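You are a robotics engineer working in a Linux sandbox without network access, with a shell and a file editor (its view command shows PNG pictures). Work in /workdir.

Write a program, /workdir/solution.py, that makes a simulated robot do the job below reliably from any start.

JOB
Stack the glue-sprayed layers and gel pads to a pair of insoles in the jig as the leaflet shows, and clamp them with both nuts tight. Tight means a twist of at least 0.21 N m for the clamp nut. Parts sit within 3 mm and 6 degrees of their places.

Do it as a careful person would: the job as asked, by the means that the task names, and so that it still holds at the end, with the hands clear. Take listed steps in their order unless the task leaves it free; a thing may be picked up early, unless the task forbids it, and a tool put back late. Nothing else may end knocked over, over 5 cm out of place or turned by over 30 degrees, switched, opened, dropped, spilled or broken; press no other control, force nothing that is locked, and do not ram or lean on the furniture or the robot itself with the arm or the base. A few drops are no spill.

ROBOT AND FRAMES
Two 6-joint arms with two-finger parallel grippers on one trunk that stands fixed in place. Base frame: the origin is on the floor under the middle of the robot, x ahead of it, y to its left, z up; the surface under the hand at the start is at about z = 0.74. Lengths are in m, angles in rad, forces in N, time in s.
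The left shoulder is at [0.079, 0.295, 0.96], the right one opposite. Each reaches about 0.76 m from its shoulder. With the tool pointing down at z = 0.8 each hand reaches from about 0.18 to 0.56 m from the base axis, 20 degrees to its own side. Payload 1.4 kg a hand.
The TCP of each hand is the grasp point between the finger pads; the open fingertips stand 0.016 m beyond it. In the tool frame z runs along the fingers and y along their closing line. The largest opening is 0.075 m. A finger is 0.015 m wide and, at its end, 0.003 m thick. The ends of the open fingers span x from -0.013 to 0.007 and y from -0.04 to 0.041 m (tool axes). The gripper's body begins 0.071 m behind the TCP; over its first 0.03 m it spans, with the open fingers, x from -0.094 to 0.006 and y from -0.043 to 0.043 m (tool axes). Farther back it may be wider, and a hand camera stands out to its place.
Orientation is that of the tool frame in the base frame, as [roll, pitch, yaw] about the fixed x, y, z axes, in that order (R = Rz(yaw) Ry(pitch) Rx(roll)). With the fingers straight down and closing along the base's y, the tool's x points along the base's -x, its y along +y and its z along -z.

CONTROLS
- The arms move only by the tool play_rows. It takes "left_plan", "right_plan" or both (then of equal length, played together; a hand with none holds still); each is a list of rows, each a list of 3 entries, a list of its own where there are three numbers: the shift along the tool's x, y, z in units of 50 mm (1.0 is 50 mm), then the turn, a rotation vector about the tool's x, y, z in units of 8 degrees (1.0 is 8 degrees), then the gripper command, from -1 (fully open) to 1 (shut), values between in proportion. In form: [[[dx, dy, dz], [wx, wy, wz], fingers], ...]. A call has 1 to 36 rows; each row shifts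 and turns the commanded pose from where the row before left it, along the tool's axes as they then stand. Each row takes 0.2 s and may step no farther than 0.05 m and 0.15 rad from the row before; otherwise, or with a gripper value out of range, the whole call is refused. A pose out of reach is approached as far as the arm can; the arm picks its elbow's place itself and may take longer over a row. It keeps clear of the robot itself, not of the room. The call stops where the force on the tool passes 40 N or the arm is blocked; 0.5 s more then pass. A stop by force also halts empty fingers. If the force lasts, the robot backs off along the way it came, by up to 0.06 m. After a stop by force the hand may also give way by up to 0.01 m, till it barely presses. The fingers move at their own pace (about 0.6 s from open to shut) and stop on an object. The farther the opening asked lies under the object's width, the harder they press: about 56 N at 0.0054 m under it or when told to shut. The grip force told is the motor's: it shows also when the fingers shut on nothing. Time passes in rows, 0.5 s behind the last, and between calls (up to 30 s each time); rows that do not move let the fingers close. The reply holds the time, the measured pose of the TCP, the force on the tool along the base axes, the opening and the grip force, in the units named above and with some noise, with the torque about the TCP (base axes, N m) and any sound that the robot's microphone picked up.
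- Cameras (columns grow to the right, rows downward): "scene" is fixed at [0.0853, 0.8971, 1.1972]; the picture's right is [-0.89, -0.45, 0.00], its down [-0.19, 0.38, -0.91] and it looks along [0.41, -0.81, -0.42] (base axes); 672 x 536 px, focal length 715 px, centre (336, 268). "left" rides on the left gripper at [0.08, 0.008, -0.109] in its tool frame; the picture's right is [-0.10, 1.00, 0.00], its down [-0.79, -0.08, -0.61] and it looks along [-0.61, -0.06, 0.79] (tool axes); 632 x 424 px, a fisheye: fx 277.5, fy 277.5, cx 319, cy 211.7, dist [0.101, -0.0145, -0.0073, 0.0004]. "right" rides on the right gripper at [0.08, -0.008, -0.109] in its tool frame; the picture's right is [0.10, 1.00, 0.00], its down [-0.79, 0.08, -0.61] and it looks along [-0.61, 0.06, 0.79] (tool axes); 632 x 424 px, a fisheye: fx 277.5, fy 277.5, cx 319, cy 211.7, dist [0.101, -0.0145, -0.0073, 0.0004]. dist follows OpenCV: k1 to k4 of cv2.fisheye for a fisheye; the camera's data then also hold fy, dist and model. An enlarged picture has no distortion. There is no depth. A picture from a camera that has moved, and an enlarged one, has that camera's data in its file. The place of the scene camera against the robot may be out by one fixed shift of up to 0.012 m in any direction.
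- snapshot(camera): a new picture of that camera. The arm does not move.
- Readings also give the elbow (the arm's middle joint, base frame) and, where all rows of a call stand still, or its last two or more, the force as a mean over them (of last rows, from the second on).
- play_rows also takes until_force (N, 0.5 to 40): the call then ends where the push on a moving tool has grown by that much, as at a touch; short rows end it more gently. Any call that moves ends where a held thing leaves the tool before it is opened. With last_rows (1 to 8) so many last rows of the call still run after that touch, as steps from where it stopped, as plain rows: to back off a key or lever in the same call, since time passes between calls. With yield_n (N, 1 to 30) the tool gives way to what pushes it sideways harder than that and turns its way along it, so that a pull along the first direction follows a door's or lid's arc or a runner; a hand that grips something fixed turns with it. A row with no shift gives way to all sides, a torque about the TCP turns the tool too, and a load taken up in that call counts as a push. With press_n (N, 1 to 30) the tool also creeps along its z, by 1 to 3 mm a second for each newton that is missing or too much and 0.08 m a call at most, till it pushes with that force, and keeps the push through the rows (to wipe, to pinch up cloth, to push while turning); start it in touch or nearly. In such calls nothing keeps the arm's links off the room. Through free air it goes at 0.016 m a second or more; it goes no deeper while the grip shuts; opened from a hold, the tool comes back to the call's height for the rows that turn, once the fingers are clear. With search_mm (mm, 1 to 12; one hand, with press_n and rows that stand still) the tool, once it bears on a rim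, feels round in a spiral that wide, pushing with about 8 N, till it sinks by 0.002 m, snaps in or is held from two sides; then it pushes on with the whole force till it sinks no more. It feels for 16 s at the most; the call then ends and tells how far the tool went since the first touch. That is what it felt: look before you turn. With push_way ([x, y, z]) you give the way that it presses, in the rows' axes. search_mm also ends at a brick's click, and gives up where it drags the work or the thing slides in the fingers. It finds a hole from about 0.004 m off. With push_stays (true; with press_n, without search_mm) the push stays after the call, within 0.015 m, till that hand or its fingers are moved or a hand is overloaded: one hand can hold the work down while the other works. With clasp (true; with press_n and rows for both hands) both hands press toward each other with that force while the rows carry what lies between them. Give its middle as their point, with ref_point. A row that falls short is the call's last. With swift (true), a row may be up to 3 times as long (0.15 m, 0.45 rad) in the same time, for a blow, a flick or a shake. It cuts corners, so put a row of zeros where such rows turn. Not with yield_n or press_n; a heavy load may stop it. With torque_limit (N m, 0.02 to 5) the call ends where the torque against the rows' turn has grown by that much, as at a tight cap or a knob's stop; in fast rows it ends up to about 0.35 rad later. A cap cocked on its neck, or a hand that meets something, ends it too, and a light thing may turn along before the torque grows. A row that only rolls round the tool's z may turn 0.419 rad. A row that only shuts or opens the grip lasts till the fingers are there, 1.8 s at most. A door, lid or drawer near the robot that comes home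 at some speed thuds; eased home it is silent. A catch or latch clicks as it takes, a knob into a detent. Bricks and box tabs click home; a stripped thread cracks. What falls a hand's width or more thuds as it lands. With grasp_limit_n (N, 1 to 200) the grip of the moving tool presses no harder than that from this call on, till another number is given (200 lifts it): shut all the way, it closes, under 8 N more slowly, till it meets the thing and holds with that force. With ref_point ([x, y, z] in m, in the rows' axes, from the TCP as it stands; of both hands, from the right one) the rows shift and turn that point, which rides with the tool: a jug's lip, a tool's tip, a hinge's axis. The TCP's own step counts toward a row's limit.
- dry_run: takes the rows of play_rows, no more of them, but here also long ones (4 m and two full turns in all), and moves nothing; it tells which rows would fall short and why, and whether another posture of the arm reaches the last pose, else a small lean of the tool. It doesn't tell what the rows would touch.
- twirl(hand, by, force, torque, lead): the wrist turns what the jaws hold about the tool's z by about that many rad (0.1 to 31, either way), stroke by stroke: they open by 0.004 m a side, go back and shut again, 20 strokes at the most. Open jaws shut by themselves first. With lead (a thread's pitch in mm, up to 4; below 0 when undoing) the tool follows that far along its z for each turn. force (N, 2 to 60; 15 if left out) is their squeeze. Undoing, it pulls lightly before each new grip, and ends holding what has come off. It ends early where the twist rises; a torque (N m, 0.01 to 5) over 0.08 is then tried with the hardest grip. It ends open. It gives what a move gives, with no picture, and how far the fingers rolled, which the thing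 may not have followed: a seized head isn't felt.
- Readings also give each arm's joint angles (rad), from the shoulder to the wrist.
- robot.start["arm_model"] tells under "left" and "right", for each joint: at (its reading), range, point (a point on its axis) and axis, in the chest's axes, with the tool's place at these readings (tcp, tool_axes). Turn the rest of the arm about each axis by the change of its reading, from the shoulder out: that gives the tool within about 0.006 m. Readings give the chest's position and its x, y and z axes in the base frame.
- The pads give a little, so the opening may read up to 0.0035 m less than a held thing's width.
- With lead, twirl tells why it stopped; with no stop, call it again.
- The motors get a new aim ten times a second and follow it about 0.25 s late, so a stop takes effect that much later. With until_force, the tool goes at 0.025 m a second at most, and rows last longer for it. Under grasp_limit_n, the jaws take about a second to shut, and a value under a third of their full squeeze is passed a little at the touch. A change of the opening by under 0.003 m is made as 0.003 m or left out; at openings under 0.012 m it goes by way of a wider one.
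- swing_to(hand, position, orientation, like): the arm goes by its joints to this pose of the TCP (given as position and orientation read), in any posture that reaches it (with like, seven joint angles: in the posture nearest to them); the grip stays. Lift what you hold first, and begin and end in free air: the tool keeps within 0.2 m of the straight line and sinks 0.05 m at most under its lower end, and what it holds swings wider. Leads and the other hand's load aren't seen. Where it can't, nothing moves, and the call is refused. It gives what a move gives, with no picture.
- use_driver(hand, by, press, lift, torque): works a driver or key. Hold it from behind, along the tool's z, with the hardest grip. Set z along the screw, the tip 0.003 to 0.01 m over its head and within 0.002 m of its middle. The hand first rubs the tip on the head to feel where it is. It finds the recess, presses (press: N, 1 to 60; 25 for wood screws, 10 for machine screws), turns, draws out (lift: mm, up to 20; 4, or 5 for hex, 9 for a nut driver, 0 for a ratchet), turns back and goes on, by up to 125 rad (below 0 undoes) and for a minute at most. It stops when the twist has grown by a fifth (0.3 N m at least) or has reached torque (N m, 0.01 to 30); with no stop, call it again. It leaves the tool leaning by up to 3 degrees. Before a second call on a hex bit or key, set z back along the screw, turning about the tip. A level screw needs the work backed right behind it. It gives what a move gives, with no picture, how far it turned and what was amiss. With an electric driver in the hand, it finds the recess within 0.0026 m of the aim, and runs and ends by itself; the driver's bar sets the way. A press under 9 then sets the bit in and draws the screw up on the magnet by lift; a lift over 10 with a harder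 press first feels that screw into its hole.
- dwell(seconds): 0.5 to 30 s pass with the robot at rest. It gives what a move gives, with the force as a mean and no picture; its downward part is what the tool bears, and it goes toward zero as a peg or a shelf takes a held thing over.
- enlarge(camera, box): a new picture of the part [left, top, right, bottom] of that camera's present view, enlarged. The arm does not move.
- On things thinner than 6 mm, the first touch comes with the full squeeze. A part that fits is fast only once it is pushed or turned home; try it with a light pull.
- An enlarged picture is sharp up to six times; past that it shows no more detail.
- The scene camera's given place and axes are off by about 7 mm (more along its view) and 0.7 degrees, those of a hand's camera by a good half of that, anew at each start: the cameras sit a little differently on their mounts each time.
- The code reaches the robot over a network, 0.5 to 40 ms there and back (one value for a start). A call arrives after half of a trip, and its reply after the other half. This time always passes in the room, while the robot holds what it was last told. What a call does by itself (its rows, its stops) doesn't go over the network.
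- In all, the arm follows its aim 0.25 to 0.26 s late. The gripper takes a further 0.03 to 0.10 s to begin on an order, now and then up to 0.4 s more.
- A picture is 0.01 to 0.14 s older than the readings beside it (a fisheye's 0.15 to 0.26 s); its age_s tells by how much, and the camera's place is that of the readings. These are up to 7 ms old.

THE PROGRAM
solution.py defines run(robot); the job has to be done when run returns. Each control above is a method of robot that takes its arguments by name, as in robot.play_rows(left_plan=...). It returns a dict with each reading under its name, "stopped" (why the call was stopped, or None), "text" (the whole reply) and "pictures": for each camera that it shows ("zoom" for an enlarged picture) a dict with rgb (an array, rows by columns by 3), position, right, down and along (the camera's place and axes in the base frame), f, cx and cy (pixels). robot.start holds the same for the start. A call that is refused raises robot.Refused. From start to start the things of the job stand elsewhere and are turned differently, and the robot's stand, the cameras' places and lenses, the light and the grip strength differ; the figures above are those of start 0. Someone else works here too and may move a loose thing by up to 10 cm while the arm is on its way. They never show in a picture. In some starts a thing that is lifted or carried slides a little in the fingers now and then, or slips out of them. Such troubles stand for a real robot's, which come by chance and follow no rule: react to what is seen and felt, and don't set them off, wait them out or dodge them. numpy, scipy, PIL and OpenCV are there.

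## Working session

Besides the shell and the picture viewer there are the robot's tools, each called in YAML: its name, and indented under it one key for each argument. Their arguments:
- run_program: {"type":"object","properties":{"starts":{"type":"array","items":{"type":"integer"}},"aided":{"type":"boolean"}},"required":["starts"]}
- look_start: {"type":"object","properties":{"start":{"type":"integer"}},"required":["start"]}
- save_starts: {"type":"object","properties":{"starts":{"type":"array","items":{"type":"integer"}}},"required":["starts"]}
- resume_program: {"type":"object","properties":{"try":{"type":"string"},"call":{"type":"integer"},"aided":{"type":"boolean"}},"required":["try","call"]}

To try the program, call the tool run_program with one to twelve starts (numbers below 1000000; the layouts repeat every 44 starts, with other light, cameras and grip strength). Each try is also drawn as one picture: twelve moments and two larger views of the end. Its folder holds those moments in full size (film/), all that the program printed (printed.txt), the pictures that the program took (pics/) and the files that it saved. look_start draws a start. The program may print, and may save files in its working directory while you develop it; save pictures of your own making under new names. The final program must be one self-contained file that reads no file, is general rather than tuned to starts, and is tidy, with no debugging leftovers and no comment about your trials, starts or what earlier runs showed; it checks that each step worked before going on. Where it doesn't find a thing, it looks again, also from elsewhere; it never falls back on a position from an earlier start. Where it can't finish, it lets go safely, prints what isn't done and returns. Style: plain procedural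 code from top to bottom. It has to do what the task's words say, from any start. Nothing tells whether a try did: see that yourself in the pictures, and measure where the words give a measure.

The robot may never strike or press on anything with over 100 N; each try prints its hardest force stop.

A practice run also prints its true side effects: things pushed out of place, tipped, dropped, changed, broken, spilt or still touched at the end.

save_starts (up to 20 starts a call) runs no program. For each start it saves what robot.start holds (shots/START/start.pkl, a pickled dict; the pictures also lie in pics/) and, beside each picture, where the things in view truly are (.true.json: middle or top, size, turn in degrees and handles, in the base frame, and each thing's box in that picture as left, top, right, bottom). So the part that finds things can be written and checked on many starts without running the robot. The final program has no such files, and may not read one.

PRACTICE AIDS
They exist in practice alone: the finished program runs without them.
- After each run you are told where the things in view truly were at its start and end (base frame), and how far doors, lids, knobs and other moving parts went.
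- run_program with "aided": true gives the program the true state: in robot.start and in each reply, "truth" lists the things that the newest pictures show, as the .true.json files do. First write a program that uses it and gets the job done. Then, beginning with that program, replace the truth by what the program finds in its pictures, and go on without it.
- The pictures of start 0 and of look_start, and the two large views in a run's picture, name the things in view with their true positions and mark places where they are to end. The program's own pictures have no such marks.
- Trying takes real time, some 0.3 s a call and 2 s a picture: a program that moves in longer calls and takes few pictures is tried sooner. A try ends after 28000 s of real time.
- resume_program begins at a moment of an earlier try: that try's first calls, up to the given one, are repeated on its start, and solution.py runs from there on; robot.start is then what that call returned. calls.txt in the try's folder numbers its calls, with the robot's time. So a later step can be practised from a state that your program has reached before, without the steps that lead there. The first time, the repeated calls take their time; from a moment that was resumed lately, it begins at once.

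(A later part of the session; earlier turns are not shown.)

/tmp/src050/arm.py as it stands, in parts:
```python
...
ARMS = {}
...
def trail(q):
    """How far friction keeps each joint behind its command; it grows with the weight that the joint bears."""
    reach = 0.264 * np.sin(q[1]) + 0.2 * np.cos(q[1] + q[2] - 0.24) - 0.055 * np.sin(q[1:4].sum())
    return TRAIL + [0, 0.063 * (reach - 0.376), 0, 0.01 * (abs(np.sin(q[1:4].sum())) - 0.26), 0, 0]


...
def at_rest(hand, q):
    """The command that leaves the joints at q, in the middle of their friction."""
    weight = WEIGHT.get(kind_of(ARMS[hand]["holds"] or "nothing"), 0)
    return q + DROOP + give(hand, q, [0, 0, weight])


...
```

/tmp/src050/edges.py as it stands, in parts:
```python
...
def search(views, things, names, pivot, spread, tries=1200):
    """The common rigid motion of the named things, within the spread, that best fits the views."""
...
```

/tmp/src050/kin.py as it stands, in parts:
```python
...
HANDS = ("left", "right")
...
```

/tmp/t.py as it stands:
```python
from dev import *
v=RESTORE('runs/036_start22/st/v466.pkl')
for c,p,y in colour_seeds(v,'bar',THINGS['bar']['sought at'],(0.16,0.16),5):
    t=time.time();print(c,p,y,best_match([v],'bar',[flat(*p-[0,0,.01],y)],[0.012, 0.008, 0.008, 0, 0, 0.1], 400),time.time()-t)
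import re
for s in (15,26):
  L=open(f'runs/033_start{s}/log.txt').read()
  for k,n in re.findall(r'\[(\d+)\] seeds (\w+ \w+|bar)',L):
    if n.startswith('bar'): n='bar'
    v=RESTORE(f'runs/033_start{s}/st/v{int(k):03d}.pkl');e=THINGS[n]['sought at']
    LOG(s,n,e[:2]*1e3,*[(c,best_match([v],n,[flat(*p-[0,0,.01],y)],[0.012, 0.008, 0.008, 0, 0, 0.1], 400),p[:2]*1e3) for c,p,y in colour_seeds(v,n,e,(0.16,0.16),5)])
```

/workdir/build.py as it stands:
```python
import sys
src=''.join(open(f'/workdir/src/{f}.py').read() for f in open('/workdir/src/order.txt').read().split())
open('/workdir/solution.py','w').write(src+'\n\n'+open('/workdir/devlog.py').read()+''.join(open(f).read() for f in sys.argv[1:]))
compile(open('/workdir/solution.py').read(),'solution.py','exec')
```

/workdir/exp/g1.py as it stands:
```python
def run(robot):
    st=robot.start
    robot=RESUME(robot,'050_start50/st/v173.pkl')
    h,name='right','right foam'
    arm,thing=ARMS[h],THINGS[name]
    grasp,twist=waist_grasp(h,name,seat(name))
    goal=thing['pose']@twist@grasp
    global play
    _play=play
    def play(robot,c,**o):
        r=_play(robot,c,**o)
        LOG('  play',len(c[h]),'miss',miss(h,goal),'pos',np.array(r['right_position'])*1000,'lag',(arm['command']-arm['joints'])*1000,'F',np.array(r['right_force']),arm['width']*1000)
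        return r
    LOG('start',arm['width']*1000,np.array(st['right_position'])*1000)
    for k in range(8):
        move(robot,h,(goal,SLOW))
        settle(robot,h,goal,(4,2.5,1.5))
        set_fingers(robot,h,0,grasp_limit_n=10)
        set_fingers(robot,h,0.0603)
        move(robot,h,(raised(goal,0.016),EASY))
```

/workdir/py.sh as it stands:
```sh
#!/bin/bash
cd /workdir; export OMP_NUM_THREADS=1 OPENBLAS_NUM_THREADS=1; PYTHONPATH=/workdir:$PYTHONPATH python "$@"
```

```bash
cd /workdir; cat > /tmp/drift2.py <<'E'
from dev import *
import re
S=[]
for r in sorted(sum([glob.glob(f'runs/{x}*') for x in sys.argv[1:]],[])):
    log=open(r+'/log.txt').read()
    m=re.search(r'\[(\d+)\] === checkpoint bar',log);end=int(m.group(1)) if m else 9999
    sw=[int(l.split()[0]) for l in open(r+'/calls.txt') if 'swing' in l]
    D={h:[] for h in HANDS};last={}
    for f in sorted(glob.glob(r+'/st/v*.pkl')):
        n=int(os.path.basename(f)[1:-4])
        if n>end: continue
        (a,t),v=pickle.load(open(f,'rb'));h=v['hand'];arm=a[h];q=arm['joints'];ARMS.update(a)
        if arm['adrift'] or arm['way'][2]==0 or last.get(h)==n-1: continue
        last[h]=n
        e=arm['command']-at_rest(h,q)-arm['way']*trail(q)
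        bend=q[2]+1.33;s=0.258*np.sin(bend/2)
        D[h].append((n,e[2]*s*1000,s,arm['way'][2],q[0],e[3]*s*1000,arm['way'][3]))
    for h in HANDS: S.append((r[5:]+h[0],np.array(D[h]),sw))
pickle.dump(S,open('/tmp/S.pkl','wb'))
for name,d,sw in S:
    if name[:11] in ('050_start50','050_start63','050_start45','049_start12','050_start66'): print(name,[s for s in sw if s<d[-1,0]],' '.join('%d:%.1f'%(a,b) if i%8==0 else '%.1f'%b for i,(a,b) in enumerate(d[:,:2])))
for g in (0,0.05,0.1,0.2,0.3,0.5):
    res=[]
    for name,d,sw in S:
        m=0
        for x in d:
            if x[2]<0.13: res.append(x[1]-m)
            m+=g*np.clip(x[1]-m,-3,3)
    print(g,len(res),np.sqrt(np.mean(np.square(res))))
E
./py.sh /tmp/drift2.py 048 049 050
```

```text
049_start12l [4, 6] 10:1.5 0.7 -0.9 0.0 0.2 0.3 0.3 -0.8
049_start12r [4, 6] 12:-1.2 0.1 0.6 0.4 1.5 -0.1 1.2 -0.6 46:0.4 0.3 1.4 1.2 0.1 -0.4 0.4 0.2
050_start45l [4, 6] 10:-0.2 0.1 -0.7 1.1 -0.2 0.3 -0.9 1.1
050_start45r [4, 6] 12:0.5 0.4 -0.8 -0.4 0.1 0.1 0.5 -0.1 48:1.0 1.8 0.6 -0.9
050_start50l [4, 6] 10:0.9 0.9 1.5 -0.4 -1.1 0.9 1.3
050_start50r [4, 6] 12:0.6 0.6 1.3 0.3 0.9 0.8 0.2 1.8 46:1.1 -0.2 0.7 1.4 2.1 1.1 0.3 1.8 71:2.2 1.0 1.2 1.2
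050_start63l [4, 6] 10:-1.2 0.2 -0.6 1.0 0.5 0.7 -0.2 -0.2
050_start63r [4, 6] 12:0.2 -0.3 -1.1 -0.2 0.7 -0.9 0.2 0.7 46:0.1 1.7 2.2 0.7 1.0 0.9 1.2 0.7
050_start66l [4, 6] 10:-0.4 0.5 -0.8 -0.4 -0.1 0.1 -0.1 0.1
050_start66r [4, 6] 12:-0.7 0.7 -0.7 -0.3 -0.3 -0.6 -0.5 -0.5 46:-0.5 -0.2 0.2 0.2 0.2 0.0 -0.4 -1.4
0 497 1.0078128602563154
0.05 497 0.8785972296753384
0.1 497 0.8486369543275217
0.2 497 0.8427812391024616
0.3 497 0.8544280783307197
0.5 497 0.894378024773497
```

```bash
cd /workdir; sed -i 's/=== checkpoint bar/=== checkpoint right block/' /tmp/drift2.py; ./py.sh /tmp/drift2.py 048 049 050 | cut -c1-620
```

```text
049_start12l [4, 6] 10:1.5 0.7 -0.9 0.0 0.2 0.3 0.3 -0.8 77:-0.2 -0.0 -1.3 -1.1 -1.1 0.3 -0.8 -0.2 145:-0.8 -0.3 -0.7 -0.4 0.4 -1.4 0.0 -0.2 280:-1.5 -1.2 -1.4 -1.6 -0.7 -2.0 -1.9 -3.0 403:-2.9 -2.0 -4.1 -2.4 -1.8 -2.5
049_start12r [4, 6] 12:-1.2 0.1 0.6 0.4 1.5 -0.1 1.2 -0.6 46:0.4 0.3 1.4 1.2 0.1 -0.4 0.4 0.2 81:-0.0 -0.5 -1.1 -1.2 0.2 0.2 0.1 0.0 165:0.7 1.3 2.3 2.2 0.8 0.6 1.1 0.2 319:-0.2 1.1 0.9 0.3 -0.2 -0.3 -0.1 -0.4 419:-0.6 -0.7 1.0 -0.9 -0.5 -0.4
050_start45l [4, 6] 10:-0.2 0.1 -0.7 1.1 -0.2 0.3 -0.9 1.1 65:0.1 -0.3 -1.5 -0.6 -1.2 -0.1 -1.8 -0.4 154:-0.8 -1.1 -0.1 -1.4 -0.7 -2.9 -1.6 -0.2 305:-3.1 -1.5 -0.4 -0.4 -1.4 -1.7 -0.7 0.1 436:-0.2 -1.0 0.6 -1.7 0.1 -0.7 -0.7
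050_start45r [4, 6] 12:0.5 0.4 -0.8 -0.4 0.1 0.1 0.5 -0.1 48:1.0 1.8 0.6 -0.9 -1.4 -0.5 0.3 3.1 127:0.5 -0.5 0.4 1.0 1.5 -0.9 -0.0 1.4 177:1.3 0.5 -0.2 1.2 0.5 -0.1 0.2 1.0 353:-0.1 1.2 1.1 -0.7 1.4 0.2 -0.9 0.7 465:1.6 0.7 0.1 0.6 0.4
050_start50l [4, 6] 10:0.9 0.9 1.5 -0.4 -1.1 0.9 1.3 0.1 113:-1.5 -1.2 -0.6 -2.0 -0.3 -0.4 -1.1 -1.5 170:0.3
050_start50r [4, 6] 12:0.6 0.6 1.3 0.3 0.9 0.8 0.2 1.8 46:1.1 -0.2 0.7 1.4 2.1 1.1 0.3 1.8 71:2.2 1.0 1.2 1.2 0.2 0.2 0.5 -0.1 151:1.4 0.2 0.7 0.6 1.4 2.5 2.7 2.0 196:1.4 2.2 2.1 0.8 2.2 0.9 1.9 3.0 212:1.7 2.6 1.7 1.8 1.7 3.0 1.6 2.5 228:1.5 2.8 2.1 2.8 2.5 2.4
050_start63l [4, 6] 10:-1.2 0.2 -0.6 1.0 0.5 0.7 -0.2 -0.2 82:-0.2 -0.4 0.2 -0.3 -0.1 0.5 -0.1 1.3 138:1.4 2.3 0.5 -0.2 0.1 1.8
050_start63r [4, 6] 12:0.2 -0.3 -1.1 -0.2 0.7 -0.9 0.2 0.7 46:0.1 1.7 2.2 0.7 1.0 0.9 1.2 0.7 86:0.3 1.1 1.4 0.3 2.0 1.3 2.9 1.1 207:1.2 2.0 1.5 1.7 2.3 2.3 2.9 1.9 226:2.1 2.6 2.9 1.7 1.6 2.4
050_start66l [4, 6] 10:-0.4 0.5 -0.8 -0.4 -0.1 0.1 -0.1 0.1 75:-1.7 -0.0 -0.8 -0.8 -0.7 0.4 -0.2 -0.5 147:-0.5 0.4 -0.6 -0.5 0.0 -0.2 -0.4 -0.3 268:-0.2 -0.8 0.1 -1.4 -1.0 0.3 -1.5 0.8 376:-0.7 0.4 -0.1 0.2 0.2 2.1
050_start66r [4, 6] 12:-0.7 0.7 -0.7 -0.3 -0.3 -0.6 -0.5 -0.5 46:-0.5 -0.2 0.2 0.2 0.2 0.0 -0.4 -1.4 79:-0.7 -0.7 -0.2 -0.9 -0.2 -1.5 -0.8 -0.9 172:-0.8 -0.7 0.6 -0.7 -0.9 -2.0 0.2 -1.5 302:-2.7 -1.7 -0.9 -1.3 -2.1 -1.8 -2.1 -3.0 397:-2.0 -2.0 -2.6 -3.4 -3.0
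0 1667 1.1204305350100796
0.05 1667 0.9659485914264282
0.1 1667 0.924168153110434
0.2 1667 0.9057446929757015
0.3 1667 0.9137119179640506
0.5 1667 0.9576232716931464
```

```bash
cd /workdir; sed -i "s/    for k in range(8):/    move(robot,h,(raised(goal,0.07),EASY));swing(robot,h,at_rest(h,link_angles(h)));move(robot,h,(raised(goal,0.016),EASY))\n    for k in range(8):/" exp/g1.py; python build.py exp/g1.py
```

```text
(no output)
```

resume_program:
  try: "050_start50"
  call: 173

```text
start 50: the program ran to its end; ended at 423 s after 44 calls; force stops 0; side effects: none; picture: runs/053_start50/film.png
truly, at the start (base frame, m): lay-up jig middle [0.595, -0.09, 0.772], turned -90.0 degrees; left-foot fibre board middle [0.628, 0.117, 0.758], turned -87.0 degrees; left-foot cut-out foam layer middle [0.624, 0.217, 0.759], turned -87.0 degrees; left-foot top cover middle [0.619, 0.317, 0.758], turned -87.0 degrees; left-foot press block middle [0.464, 0.154, 0.756], turned 3.0 degrees; heel gel pad middle [0.49, 0.33, 0.758], turned -87.0 degrees; arch gel pad middle [0.421, 0.337, 0.758], turned -87.0 degrees; ball gel pad middle [0.419, 0.286, 0.758], turned -87.0 degrees; toe gel pad middle [0.489, 0.283, 0.758], turned -87.0 degrees; right-foot fibre board middle [0.621, -0.291, 0.758], turned -90.0 degrees; right-foot cut-out foam layer middle [0.621, -0.391, 0.759], turned -90.0 degrees; right-foot top cover middle [0.621, -0.491, 0.758], turned -90.0 degrees; right-foot press block middle [0.459, -0.336, 0.756], turned 180.0 degrees; heel gel pad middle [0.493, -0.51, 0.758], turned -90.0 degrees; arch gel pad middle [0.425, -0.52, 0.758], turned -90.0 degrees; ball gel pad middle [0.42, -0.47, 0.758], turned -90.0 degrees
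truly, at the end (base frame, m): lay-up jig middle [0.468, -0.087, 0.772], turned -91.0 degrees; left-foot fibre board middle [0.47, -0.035, 0.755], turned -91.0 degrees; left-foot cut-out foam layer middle [0.469, -0.035, 0.759], turned -91.0 degrees; left-foot top cover middle [0.619, 0.317, 0.758], turned -87.0 degrees; left-foot press block middle [0.464, 0.154, 0.756], turned 3.0 degrees; heel gel pad middle [0.49, 0.33, 0.758], turned -87.0 degrees; arch gel pad middle [0.421, 0.337, 0.758], turned -87.0 degrees; ball gel pad middle [0.419, 0.286, 0.758], turned -87.0 degrees; toe gel pad middle [0.489, 0.283, 0.758], turned -87.0 degrees; right-foot fibre board middle [0.469, -0.141, 0.755], turned -90.0 degrees; right-foot cut-out foam layer middle [0.623, -0.393, 0.759], turned -91.0 degrees; right-foot top cover middle [0.621, -0.491, 0.758], turned -90.0 degrees; right-foot press block middle [0.459, -0.336, 0.756], turned 180.0 degrees; heel gel pad middle [0.493, -0.51, 0.758], turned -90.0 degrees; arch gel pad middle [0.425, -0.52, 0.758], turned -90.0 degrees; ball gel pad middle [0.42, -0.47, 0.758], turned -90.0 degrees
```

```bash
cd /workdir; cat runs/053_start50/log.txt | sed 's/pos \[[^]]*\]//; s/F \[[^]]*\]//' | cut -c1-120
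```

```text
[173] grasp right foam 14.00 0.00
[173] start 60.60 [584 -387 787]
[174]   play 9 miss [5.0 0.2 77.8]  lag [-4.3 -55.1 63.5 -26.2 8.0 5.8]  60.60
[176]   play 9 miss [-3.0 0.0 7.9]  lag [4.9 13.4 1.6 -5.7 -9.1 -7.4]  60.60
[177]   play 5 miss [-3.5 -1.0 -6.8]  lag [1.0 13.7 6.4 -12.2 10.7 5.3]  60.60
[178]   play 3 miss [2.5 0.0 4.2]  lag [6.0 -26.9 0.2 -6.7 10.9 -9.2]  60.60
[179]   play 3 miss [2.5 0.6 2.3]  lag [6.4 33.6 -29.9 23.8 6.0 4.9]  60.60
[180]   play 3 miss [-1.2 0.4 -1.6]  lag [6.4 29.2 -26.9 16.8 -13.6 -8.8]  60.60
[180] settled 3 [-1.2 0.4 -1.6]
[181]   play 4 miss [-1.8 -0.0 -1.1]  lag [0.6 -3.1 -0.3 -2.1 0.1 -1.0]  47.70
[182]   play 4 miss [-1.7 0.2 0.1]  lag [-0.0 -2.5 1.1 -1.4 -0.0 -0.6]  60.70
[183]   play 6 miss [-0.1 -0.0 16.2]  lag [0.2 -42.0 9.1 -6.1 -11.0 8.5]  60.70
[184]   play 6 miss [0.8 -0.3 -1.7]  lag [0.5 15.0 23.1 -16.4 -0.1 -10.6]  60.70
[185]   play 3 miss [-1.3 0.9 -1.7]  lag [-0.1 -38.0 19.6 -18.7 -0.4 -7.6]  60.70
[186]   play 3 miss [0.8 0.3 0.2]  lag [-5.0 -38.3 1.0 -19.1 -0.0 9.1]  60.70
[186] settled 2 [0.8 0.3 0.2]
[187]   play 4 miss [2.3 -1.6 3.5]  lag [2.2 -2.6 9.5 -5.6 -0.8 -0.4]  47.60
[188]   play 4 miss [2.4 -0.8 4.6]  lag [-0.5 -2.1 -0.1 -0.1 -0.2 -1.5]  60.50
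[189]   play 6 miss [-2.0 -0.1 12.7]  lag [5.3 -44.1 -0.4 -1.6 -0.3 -13.0]  60.50
[190]   play 6 miss [-1.6 0.1 -1.9]  lag [-0.0 27.7 -3.5 -4.8 0.2 -11.0]  60.50
[191]   play 3 miss [-1.4 -0.4 -0.2]  lag [0.4 30.4 -29.3 11.7 -0.6 -11.7]  60.50
[191] settled 1 [-1.4 -0.4 -0.2]
[192]   play 4 miss [-1.4 -0.3 -0.1]  lag [0.1 -3.9 -0.2 0.7 0.1 0.5]  47.60
[193]   play 4 miss [-1.3 -0.4 -0.3]  lag [0.3 -2.4 -5.0 5.0 -0.0 -0.7]  60.50
[194]   play 6 miss [-0.6 -0.8 18.2]  lag [0.6 -28.6 -10.8 4.0 -0.1 -0.8]  60.50
[195]   play 7 miss [1.6 -0.1 1.5]  lag [5.5 23.9 17.0 -13.2 -0.1 -0.0]  60.50
[195] settled 0 [1.6 -0.1 1.5]
[196]   play 4 miss [1.3 0.5 1.6]  lag [-0.3 -1.1 -6.1 3.9 0.0 -0.9]  47.70
[197]   play 4 miss [1.3 0.4 1.6]  lag [0.3 -2.7 -3.5 3.5 -0.1 -0.3]  60.70
[198]   play 6 miss [-0.6 0.2 15.4]  lag [0.3 -32.8 -13.1 9.1 0.1 -0.7]  60.70
[199]   play 6 miss [-1.2 1.8 -2.5]  lag [-1.5 22.8 4.0 -8.0 1.2 0.2]  60.70
[200]   play 3 miss [6.5 0.4 4.2]  lag [-7.1 -29.7 1.9 -5.6 0.9 0.6]  60.70
[201]   play 3 miss [-3.3 -1.4 -3.3]  lag [-4.7 -28.9 7.0 14.9 0.1 -0.6]  60.70
[202]   play 3 miss [-2.0 -1.5 -0.2]  lag [6.5 -26.3 -18.3 9.5 -1.7 -10.0]  60.70
[202] settled 3 [-2.0 -1.5 -0.2]
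[203]   play 4 miss [-3.2 -1.6 -0.4]  lag [0.0 -3.5 -2.1 -2.0 1.5 0.3]  47.70
[204]   play 4 miss [-3.6 -1.3 -0.3]  lag [0.0 -1.3 -5.8 3.6 -0.3 -0.4]  60.70
[205]   play 7 miss [-0.7 0.2 17.7]  lag [5.0 -31.9 -5.7 0.2 -0.2 -0.6]  60.70
[206]   play 7 miss [1.1 0.8 0.4]  lag [-0.4 26.0 8.6 -7.2 -0.1 -0.7]  60.70
[206] settled 0 [1.1 0.8 0.4]
[207]   play 4 miss [0.4 -1.0 -0.2]  lag [2.0 -1.7 -7.9 4.8 -0.1 -0.1]  47.70
[208]   play 4 miss [0.3 -0.7 -0.1]  lag [-0.1 -2.2 -3.7 3.0 -0.2 -1.3]  60.70
[209]   play 6 miss [-1.2 0.1 16.5]  lag [5.1 -30.4 -13.8 6.0 -10.8 -0.1]  60.70
[210]   play 7 miss [1.2 0.6 1.4]  lag [-0.2 34.1 -4.4 1.3 -0.4 -0.8]  60.70
[210] settled 0 [1.2 0.6 1.4]
[211]   play 4 miss [-0.3 0.1 -2.5]  lag [0.4 -10.5 -2.3 2.6 1.1 -0.5]  47.60
[212]   play 4 miss [-0.7 -1.0 -2.7]  lag [1.5 -2.6 -4.1 2.6 -1.3 -0.3]  60.60
[213]   play 7 miss [0.7 0.1 15.6]  lag [4.5 -38.6 -0.6 4.7 -8.9 -0.3]  60.60
[214]   play 6 miss [-0.1 0.6 0.4]  lag [-0.2 27.3 6.2 -10.0 11.1 -0.8]  60.60
[214] settled 0 [-0.1 0.6 0.4]
[215]   play 4 miss [-1.1 -0.3 1.3]  lag [1.2 -2.0 -0.8 -3.8 -0.8 -0.9]  47.60
[216]   play 4 miss [-1.1 -0.8 1.2]  lag [0.5 -2.6 -3.9 3.8 0.9 -0.6]  60.60
[217]   play 6 miss [-2.4 0.0 14.5]  lag [5.0 -31.1 -19.7 8.6 10.3 -0.2]  60.60
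```

```bash
cd /workdir; ls; wc -l src/*; cat build.py; cat ed.py; cat devlog.py; cat exp/t3.py; cat exp/r.py; cat exp/t.py
```

```text
ba.py
build.py
dev.py
devlog.py
ed.py
exp
k0.py
lg.sh
mock.py
mont.py
pics
py.sh
rng.sh
runs
shots
solution.py
src
start0
sv.py
   263 src/arm.py
    42 src/cam.py
   207 src/edges.py
   203 src/find.py
   143 src/handle.py
   139 src/kin.py
   109 src/look.py
    58 src/move.py
     1 src/order.txt
   134 src/shapes.py
   749 src/steps.py
   192 src/survey.py
  2240 total
import sys
src=''.join(open(f'/workdir/src/{f}.py').read() for f in open('/workdir/src/order.txt').read().split())
open('/workdir/solution.py','w').write(src+'\n\n'+open('/workdir/devlog.py').read()+''.join(open(f).read() for f in sys.argv[1:]))
compile(open('/workdir/solution.py').read(),'solution.py','exec')
def sub(f,a,b,n=1):
    f='/workdir/src/'+f+'.py' if '.' not in f else f
    s=open(f).read();assert a in s,(f,a);open(f,'w').write(s.replace(a,b) if n==0 else s.replace(a,b,n))
def put(f,name,text):
    "replace top-level function"
    import re
    f='/workdir/src/'+f+'.py';s=open(f).read();a=s.index('def '+name+'(')
    m=re.search(r'\n\n\n(?=\S)',s[a:]);b=a+m.end() if m else len(s)
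    open(f,'w').write((s[:a]+(text.strip('\n')+'\n\n\n' if text.strip() else '')+s[b:]).rstrip('\n')+'\n')
import pickle,os,sys
np.set_printoptions(precision=2,suppress=True,linewidth=190)
_T0=time.time()
def _fmt(a):
    if isinstance(a,list): return "("+" ".join(_fmt(x) for x in a)+")"
    if isinstance(a,np.ndarray) and a.ndim==1: return '['+' '.join('%.1f'%x if abs(x)<100 else '%.0f'%x for x in a)+']'
    if isinstance(a,dict): return ' '.join(f"{k.replace('left ','L').replace('right ','R')}:{_fmt(v)}" for k,v in a.items() if not (isinstance(v,tuple) and len(v)==2 and np.isscalar(v[0]) and v[0]==0))
    if isinstance(a,tuple): return '/'.join(_fmt(x) for x in a)
    if isinstance(a,(float,np.floating)): return '%.2f'%a
    return str(a)
def LOG(*a): print(*[_fmt(x) for x in a],flush=True)
_N={'calls':0,'clock':0}
def overlay(v,names=None,scale=1):
    m=cv2.resize((255*(v['rgb']/255)**0.75).astype('u1'),None,fx=scale,fy=scale,interpolation=cv2.INTER_CUBIC)
    fr=cv2.resize(v['free'],None,fx=scale,fy=scale,interpolation=cv2.INTER_NEAREST);m[fr==0,2]=np.clip(m[fr==0,2].astype(int)+30,0,255)
    for n,rows in visible_edges(v,THINGS,names or list(THINGS)).items():
        for p in project(v,apply(THINGS[n]['pose'],rows[:,:3])):
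            x,y=np.round((p+0.5)*scale-0.5).astype(int);k=1+(scale>1 or v['dist'] is None)
            m[y:y+k,x:x+k]=(0,255,0)
    return m
def _state():
    return ARMS,{n:{k:x for k,x in t.items() if k!='shape'} for n,t in THINGS.items()}
def SHOW(v):
    os.makedirs('st',exist_ok=True)
    pickle.dump((_state(),{k:x for k,x in v.items() if k not in('smooth','distances')}),open('st/v%03d.pkl'%_N['calls'],'wb'))
def CHECK(tag=''):
    os.makedirs('st',exist_ok=True)
    pickle.dump((_state(),None),open('st/c%03d.pkl'%_N['calls'],'wb'));LOG('=== checkpoint',tag,'clock',_N['clock'],'real %.0f cpu %.0f'%(time.time()-_T0,time.process_time()))
def _shape(n):
    if n=='jig': return jig_shape()
    if n=='bar': return bar_shape()
    if 'nut' in n: return nut_shape()
    s,k=n.split();return tray_shape(SIDE[s]) if k=='tray' else part_shape(k,SIDE[s])
def RESTORE(f):
    (a,t),v=pickle.load(open(f,'rb'));ARMS.clear();ARMS.update(a);THINGS.clear()
    for n in t: THINGS[n]={**t[n],'shape':_shape(n)}
    for x in THINGS.values():
        if np.ndim(x.get('taken from'))==1: x['taken from']=frame(x['taken from'])
    _N['calls']=int(os.path.basename(f)[1:-4])
    if v: fr=v['free'];prepare(v);v['free']=fr
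    return v
def LOG(*a): print('[%d]'%_N['calls'],*[_fmt(x) for x in a],flush=True,file=open('log.txt','a') if '/runs/' in os.getcwd() else sys.stdout)
class Counted:
    def __init__(s,r): s._r=r;s.start=r.start;s.Refused=r.Refused;s.spent={}
    def __getattr__(s,n):
        def f(**k):
            t=time.time();r=getattr(s._r,n)(**k);_N['calls']+=1;_N['clock']=r.get('clock',_N['clock'])
            a=s.spent.setdefault(n,[0,0]);a[0]+=1;a[1]+=time.time()-t
            odd=[l for l in r['text'].split('\n') if not l.startswith(('clock','left_','right_','chest','left joints','right joints')) and 'so far' not in l]
            if odd and n not in('snapshot','enlarge'): LOG('SAID',odd)
            if r.get('truth'): _N['truth']=r['truth']
            return r
        return f

def TRUTH(n):
    t=_N.get('truth')
    if not t: return
    if isinstance(t,dict): t=[x for v in t.values() for x in (v['things'] if isinstance(v,dict) else v)] if 'things' not in t else t['things']
    c=[x for x in t if kind_of(n) in x['name']]
    if c:
        x=min(c,key=lambda x:np.linalg.norm(np.array(x['centre'])-middle_of(n)));LOG('   truth',n,str(x['centre']),x.get('tilt'))
def RESUME(robot,f):
    robot=Counted(robot);RESTORE('/workdir/runs/'+f);return robot
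_run=run
_do=do
def TRUE_ALL(tag):
    t=_N.get('truth')
    if not t: return
    try:
        if isinstance(t,dict): t=[x for v in t.values() for x in (v['things'] if isinstance(v,dict) else v)] if 'things' not in t else t['things']
        j=[x for x in t if 'jig' in x['name']]
        if not j: return
        j=j[0];R=turn((0,0,(j['yaw']+90)*DEG));out={}
        for x in t:
            d=(np.array(x['centre'])-j['centre'])@R*1000
            if abs(d[0])<120 and abs(d[1])<110 and x is not j and 'jig' not in x['name']:
                out[x['name'].replace('-foot','').replace(' gel pad','').replace(' fibre','').replace(' cut-out','').replace(' layer','').replace(' top','').replace(' press','')+'%+d'%np.sign(d[1])]='%.1f,%.1f,%d,%.0f,%s'%(d[0],d[1],x['centre'][2]*1000-740+.5,x.get('yaw',0)-j['yaw'],x.get('tilt'))
        LOG('TRUE',tag,str(j['centre']),j['yaw'],' | '.join(k+' '+v for k,v in out.items()))
    except Exception as e: LOG('TRUE failed',repr(e))
def do(robot,step,hand,name):
    _do(robot,step,hand,name);TRUE_ALL(name)
def run(robot):
    _run(Counted(robot));CHECK('end')

_return_jig=return_jig
def return_jig(robot,home):
    was=THINGS['jig']['pose'][:3,3].copy()
    _return_jig(robot,home)
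    if np.linalg.norm(was-THINGS['jig']['pose'][:3,3])<0.01: return
    for hand in HANDS:
        name=hand+' nut'
        try:
            stand_by(robot,OTHER[hand])
            h=radial(hand,middle_of(name))+0.15
            tilt=next(t for t in np.arange(0,48,2)*DEG if reaches(hand,[frame((0.006,0,0))@round_nut(name,x,t) for x in (h,h-0.6)]))
            travel(robot,hand,raised(round_nut(name,h,tilt),0.025),NUT_ROOM)
            nut_height(robot,hand,name)
            move(robot,hand,(round_nut(name,h,tilt),SLOW))
            LOG('AFTER',tilt/DEG,is_tight(robot,hand,name,h,tilt))
        except Exception as e: LOG('AFTER failed',repr(e))
_run=run
def run(robot):
    _run(Counted(robot));CHECK('end')
_run=run
_do=do
def TRUE_ALL(tag):
    t=_N.get('truth')
    if not t: return
    try:
        if isinstance(t,dict): t=[x for v in t.values() for x in (v['things'] if isinstance(v,dict) else v)] if 'things' not in t else t['things']
        j=[x for x in t if 'jig' in x['name']]
        if not j: return
        j=j[0];R=turn((0,0,(j['yaw']+90)*DEG));out={}
        for x in t:
            d=(np.array(x['centre'])-j['centre'])@R*1000
            if abs(d[0])<120 and abs(d[1])<110 and x is not j and 'jig' not in x['name']:
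                out[x['name'].replace('-foot','').replace(' gel pad','').replace(' fibre','').replace(' cut-out','').replace(' layer','').replace(' top','').replace(' press','')+'%+d'%np.sign(d[1])]='%.1f,%.1f,%d,%.0f,%s'%(d[0],d[1],x['centre'][2]*1000-740+.5,x.get('yaw',0)-j['yaw'],x.get('tilt'))
        LOG('TRUE',tag,str(j['centre']),j['yaw'],' | '.join(k+' '+v for k,v in out.items()))
    except Exception as e: LOG('TRUE failed',repr(e))
def do(robot,step,hand,name):
    _do(robot,step,hand,name);TRUE_ALL(name)
def run(robot):
    _run(Counted(robot));CHECK('end')
```

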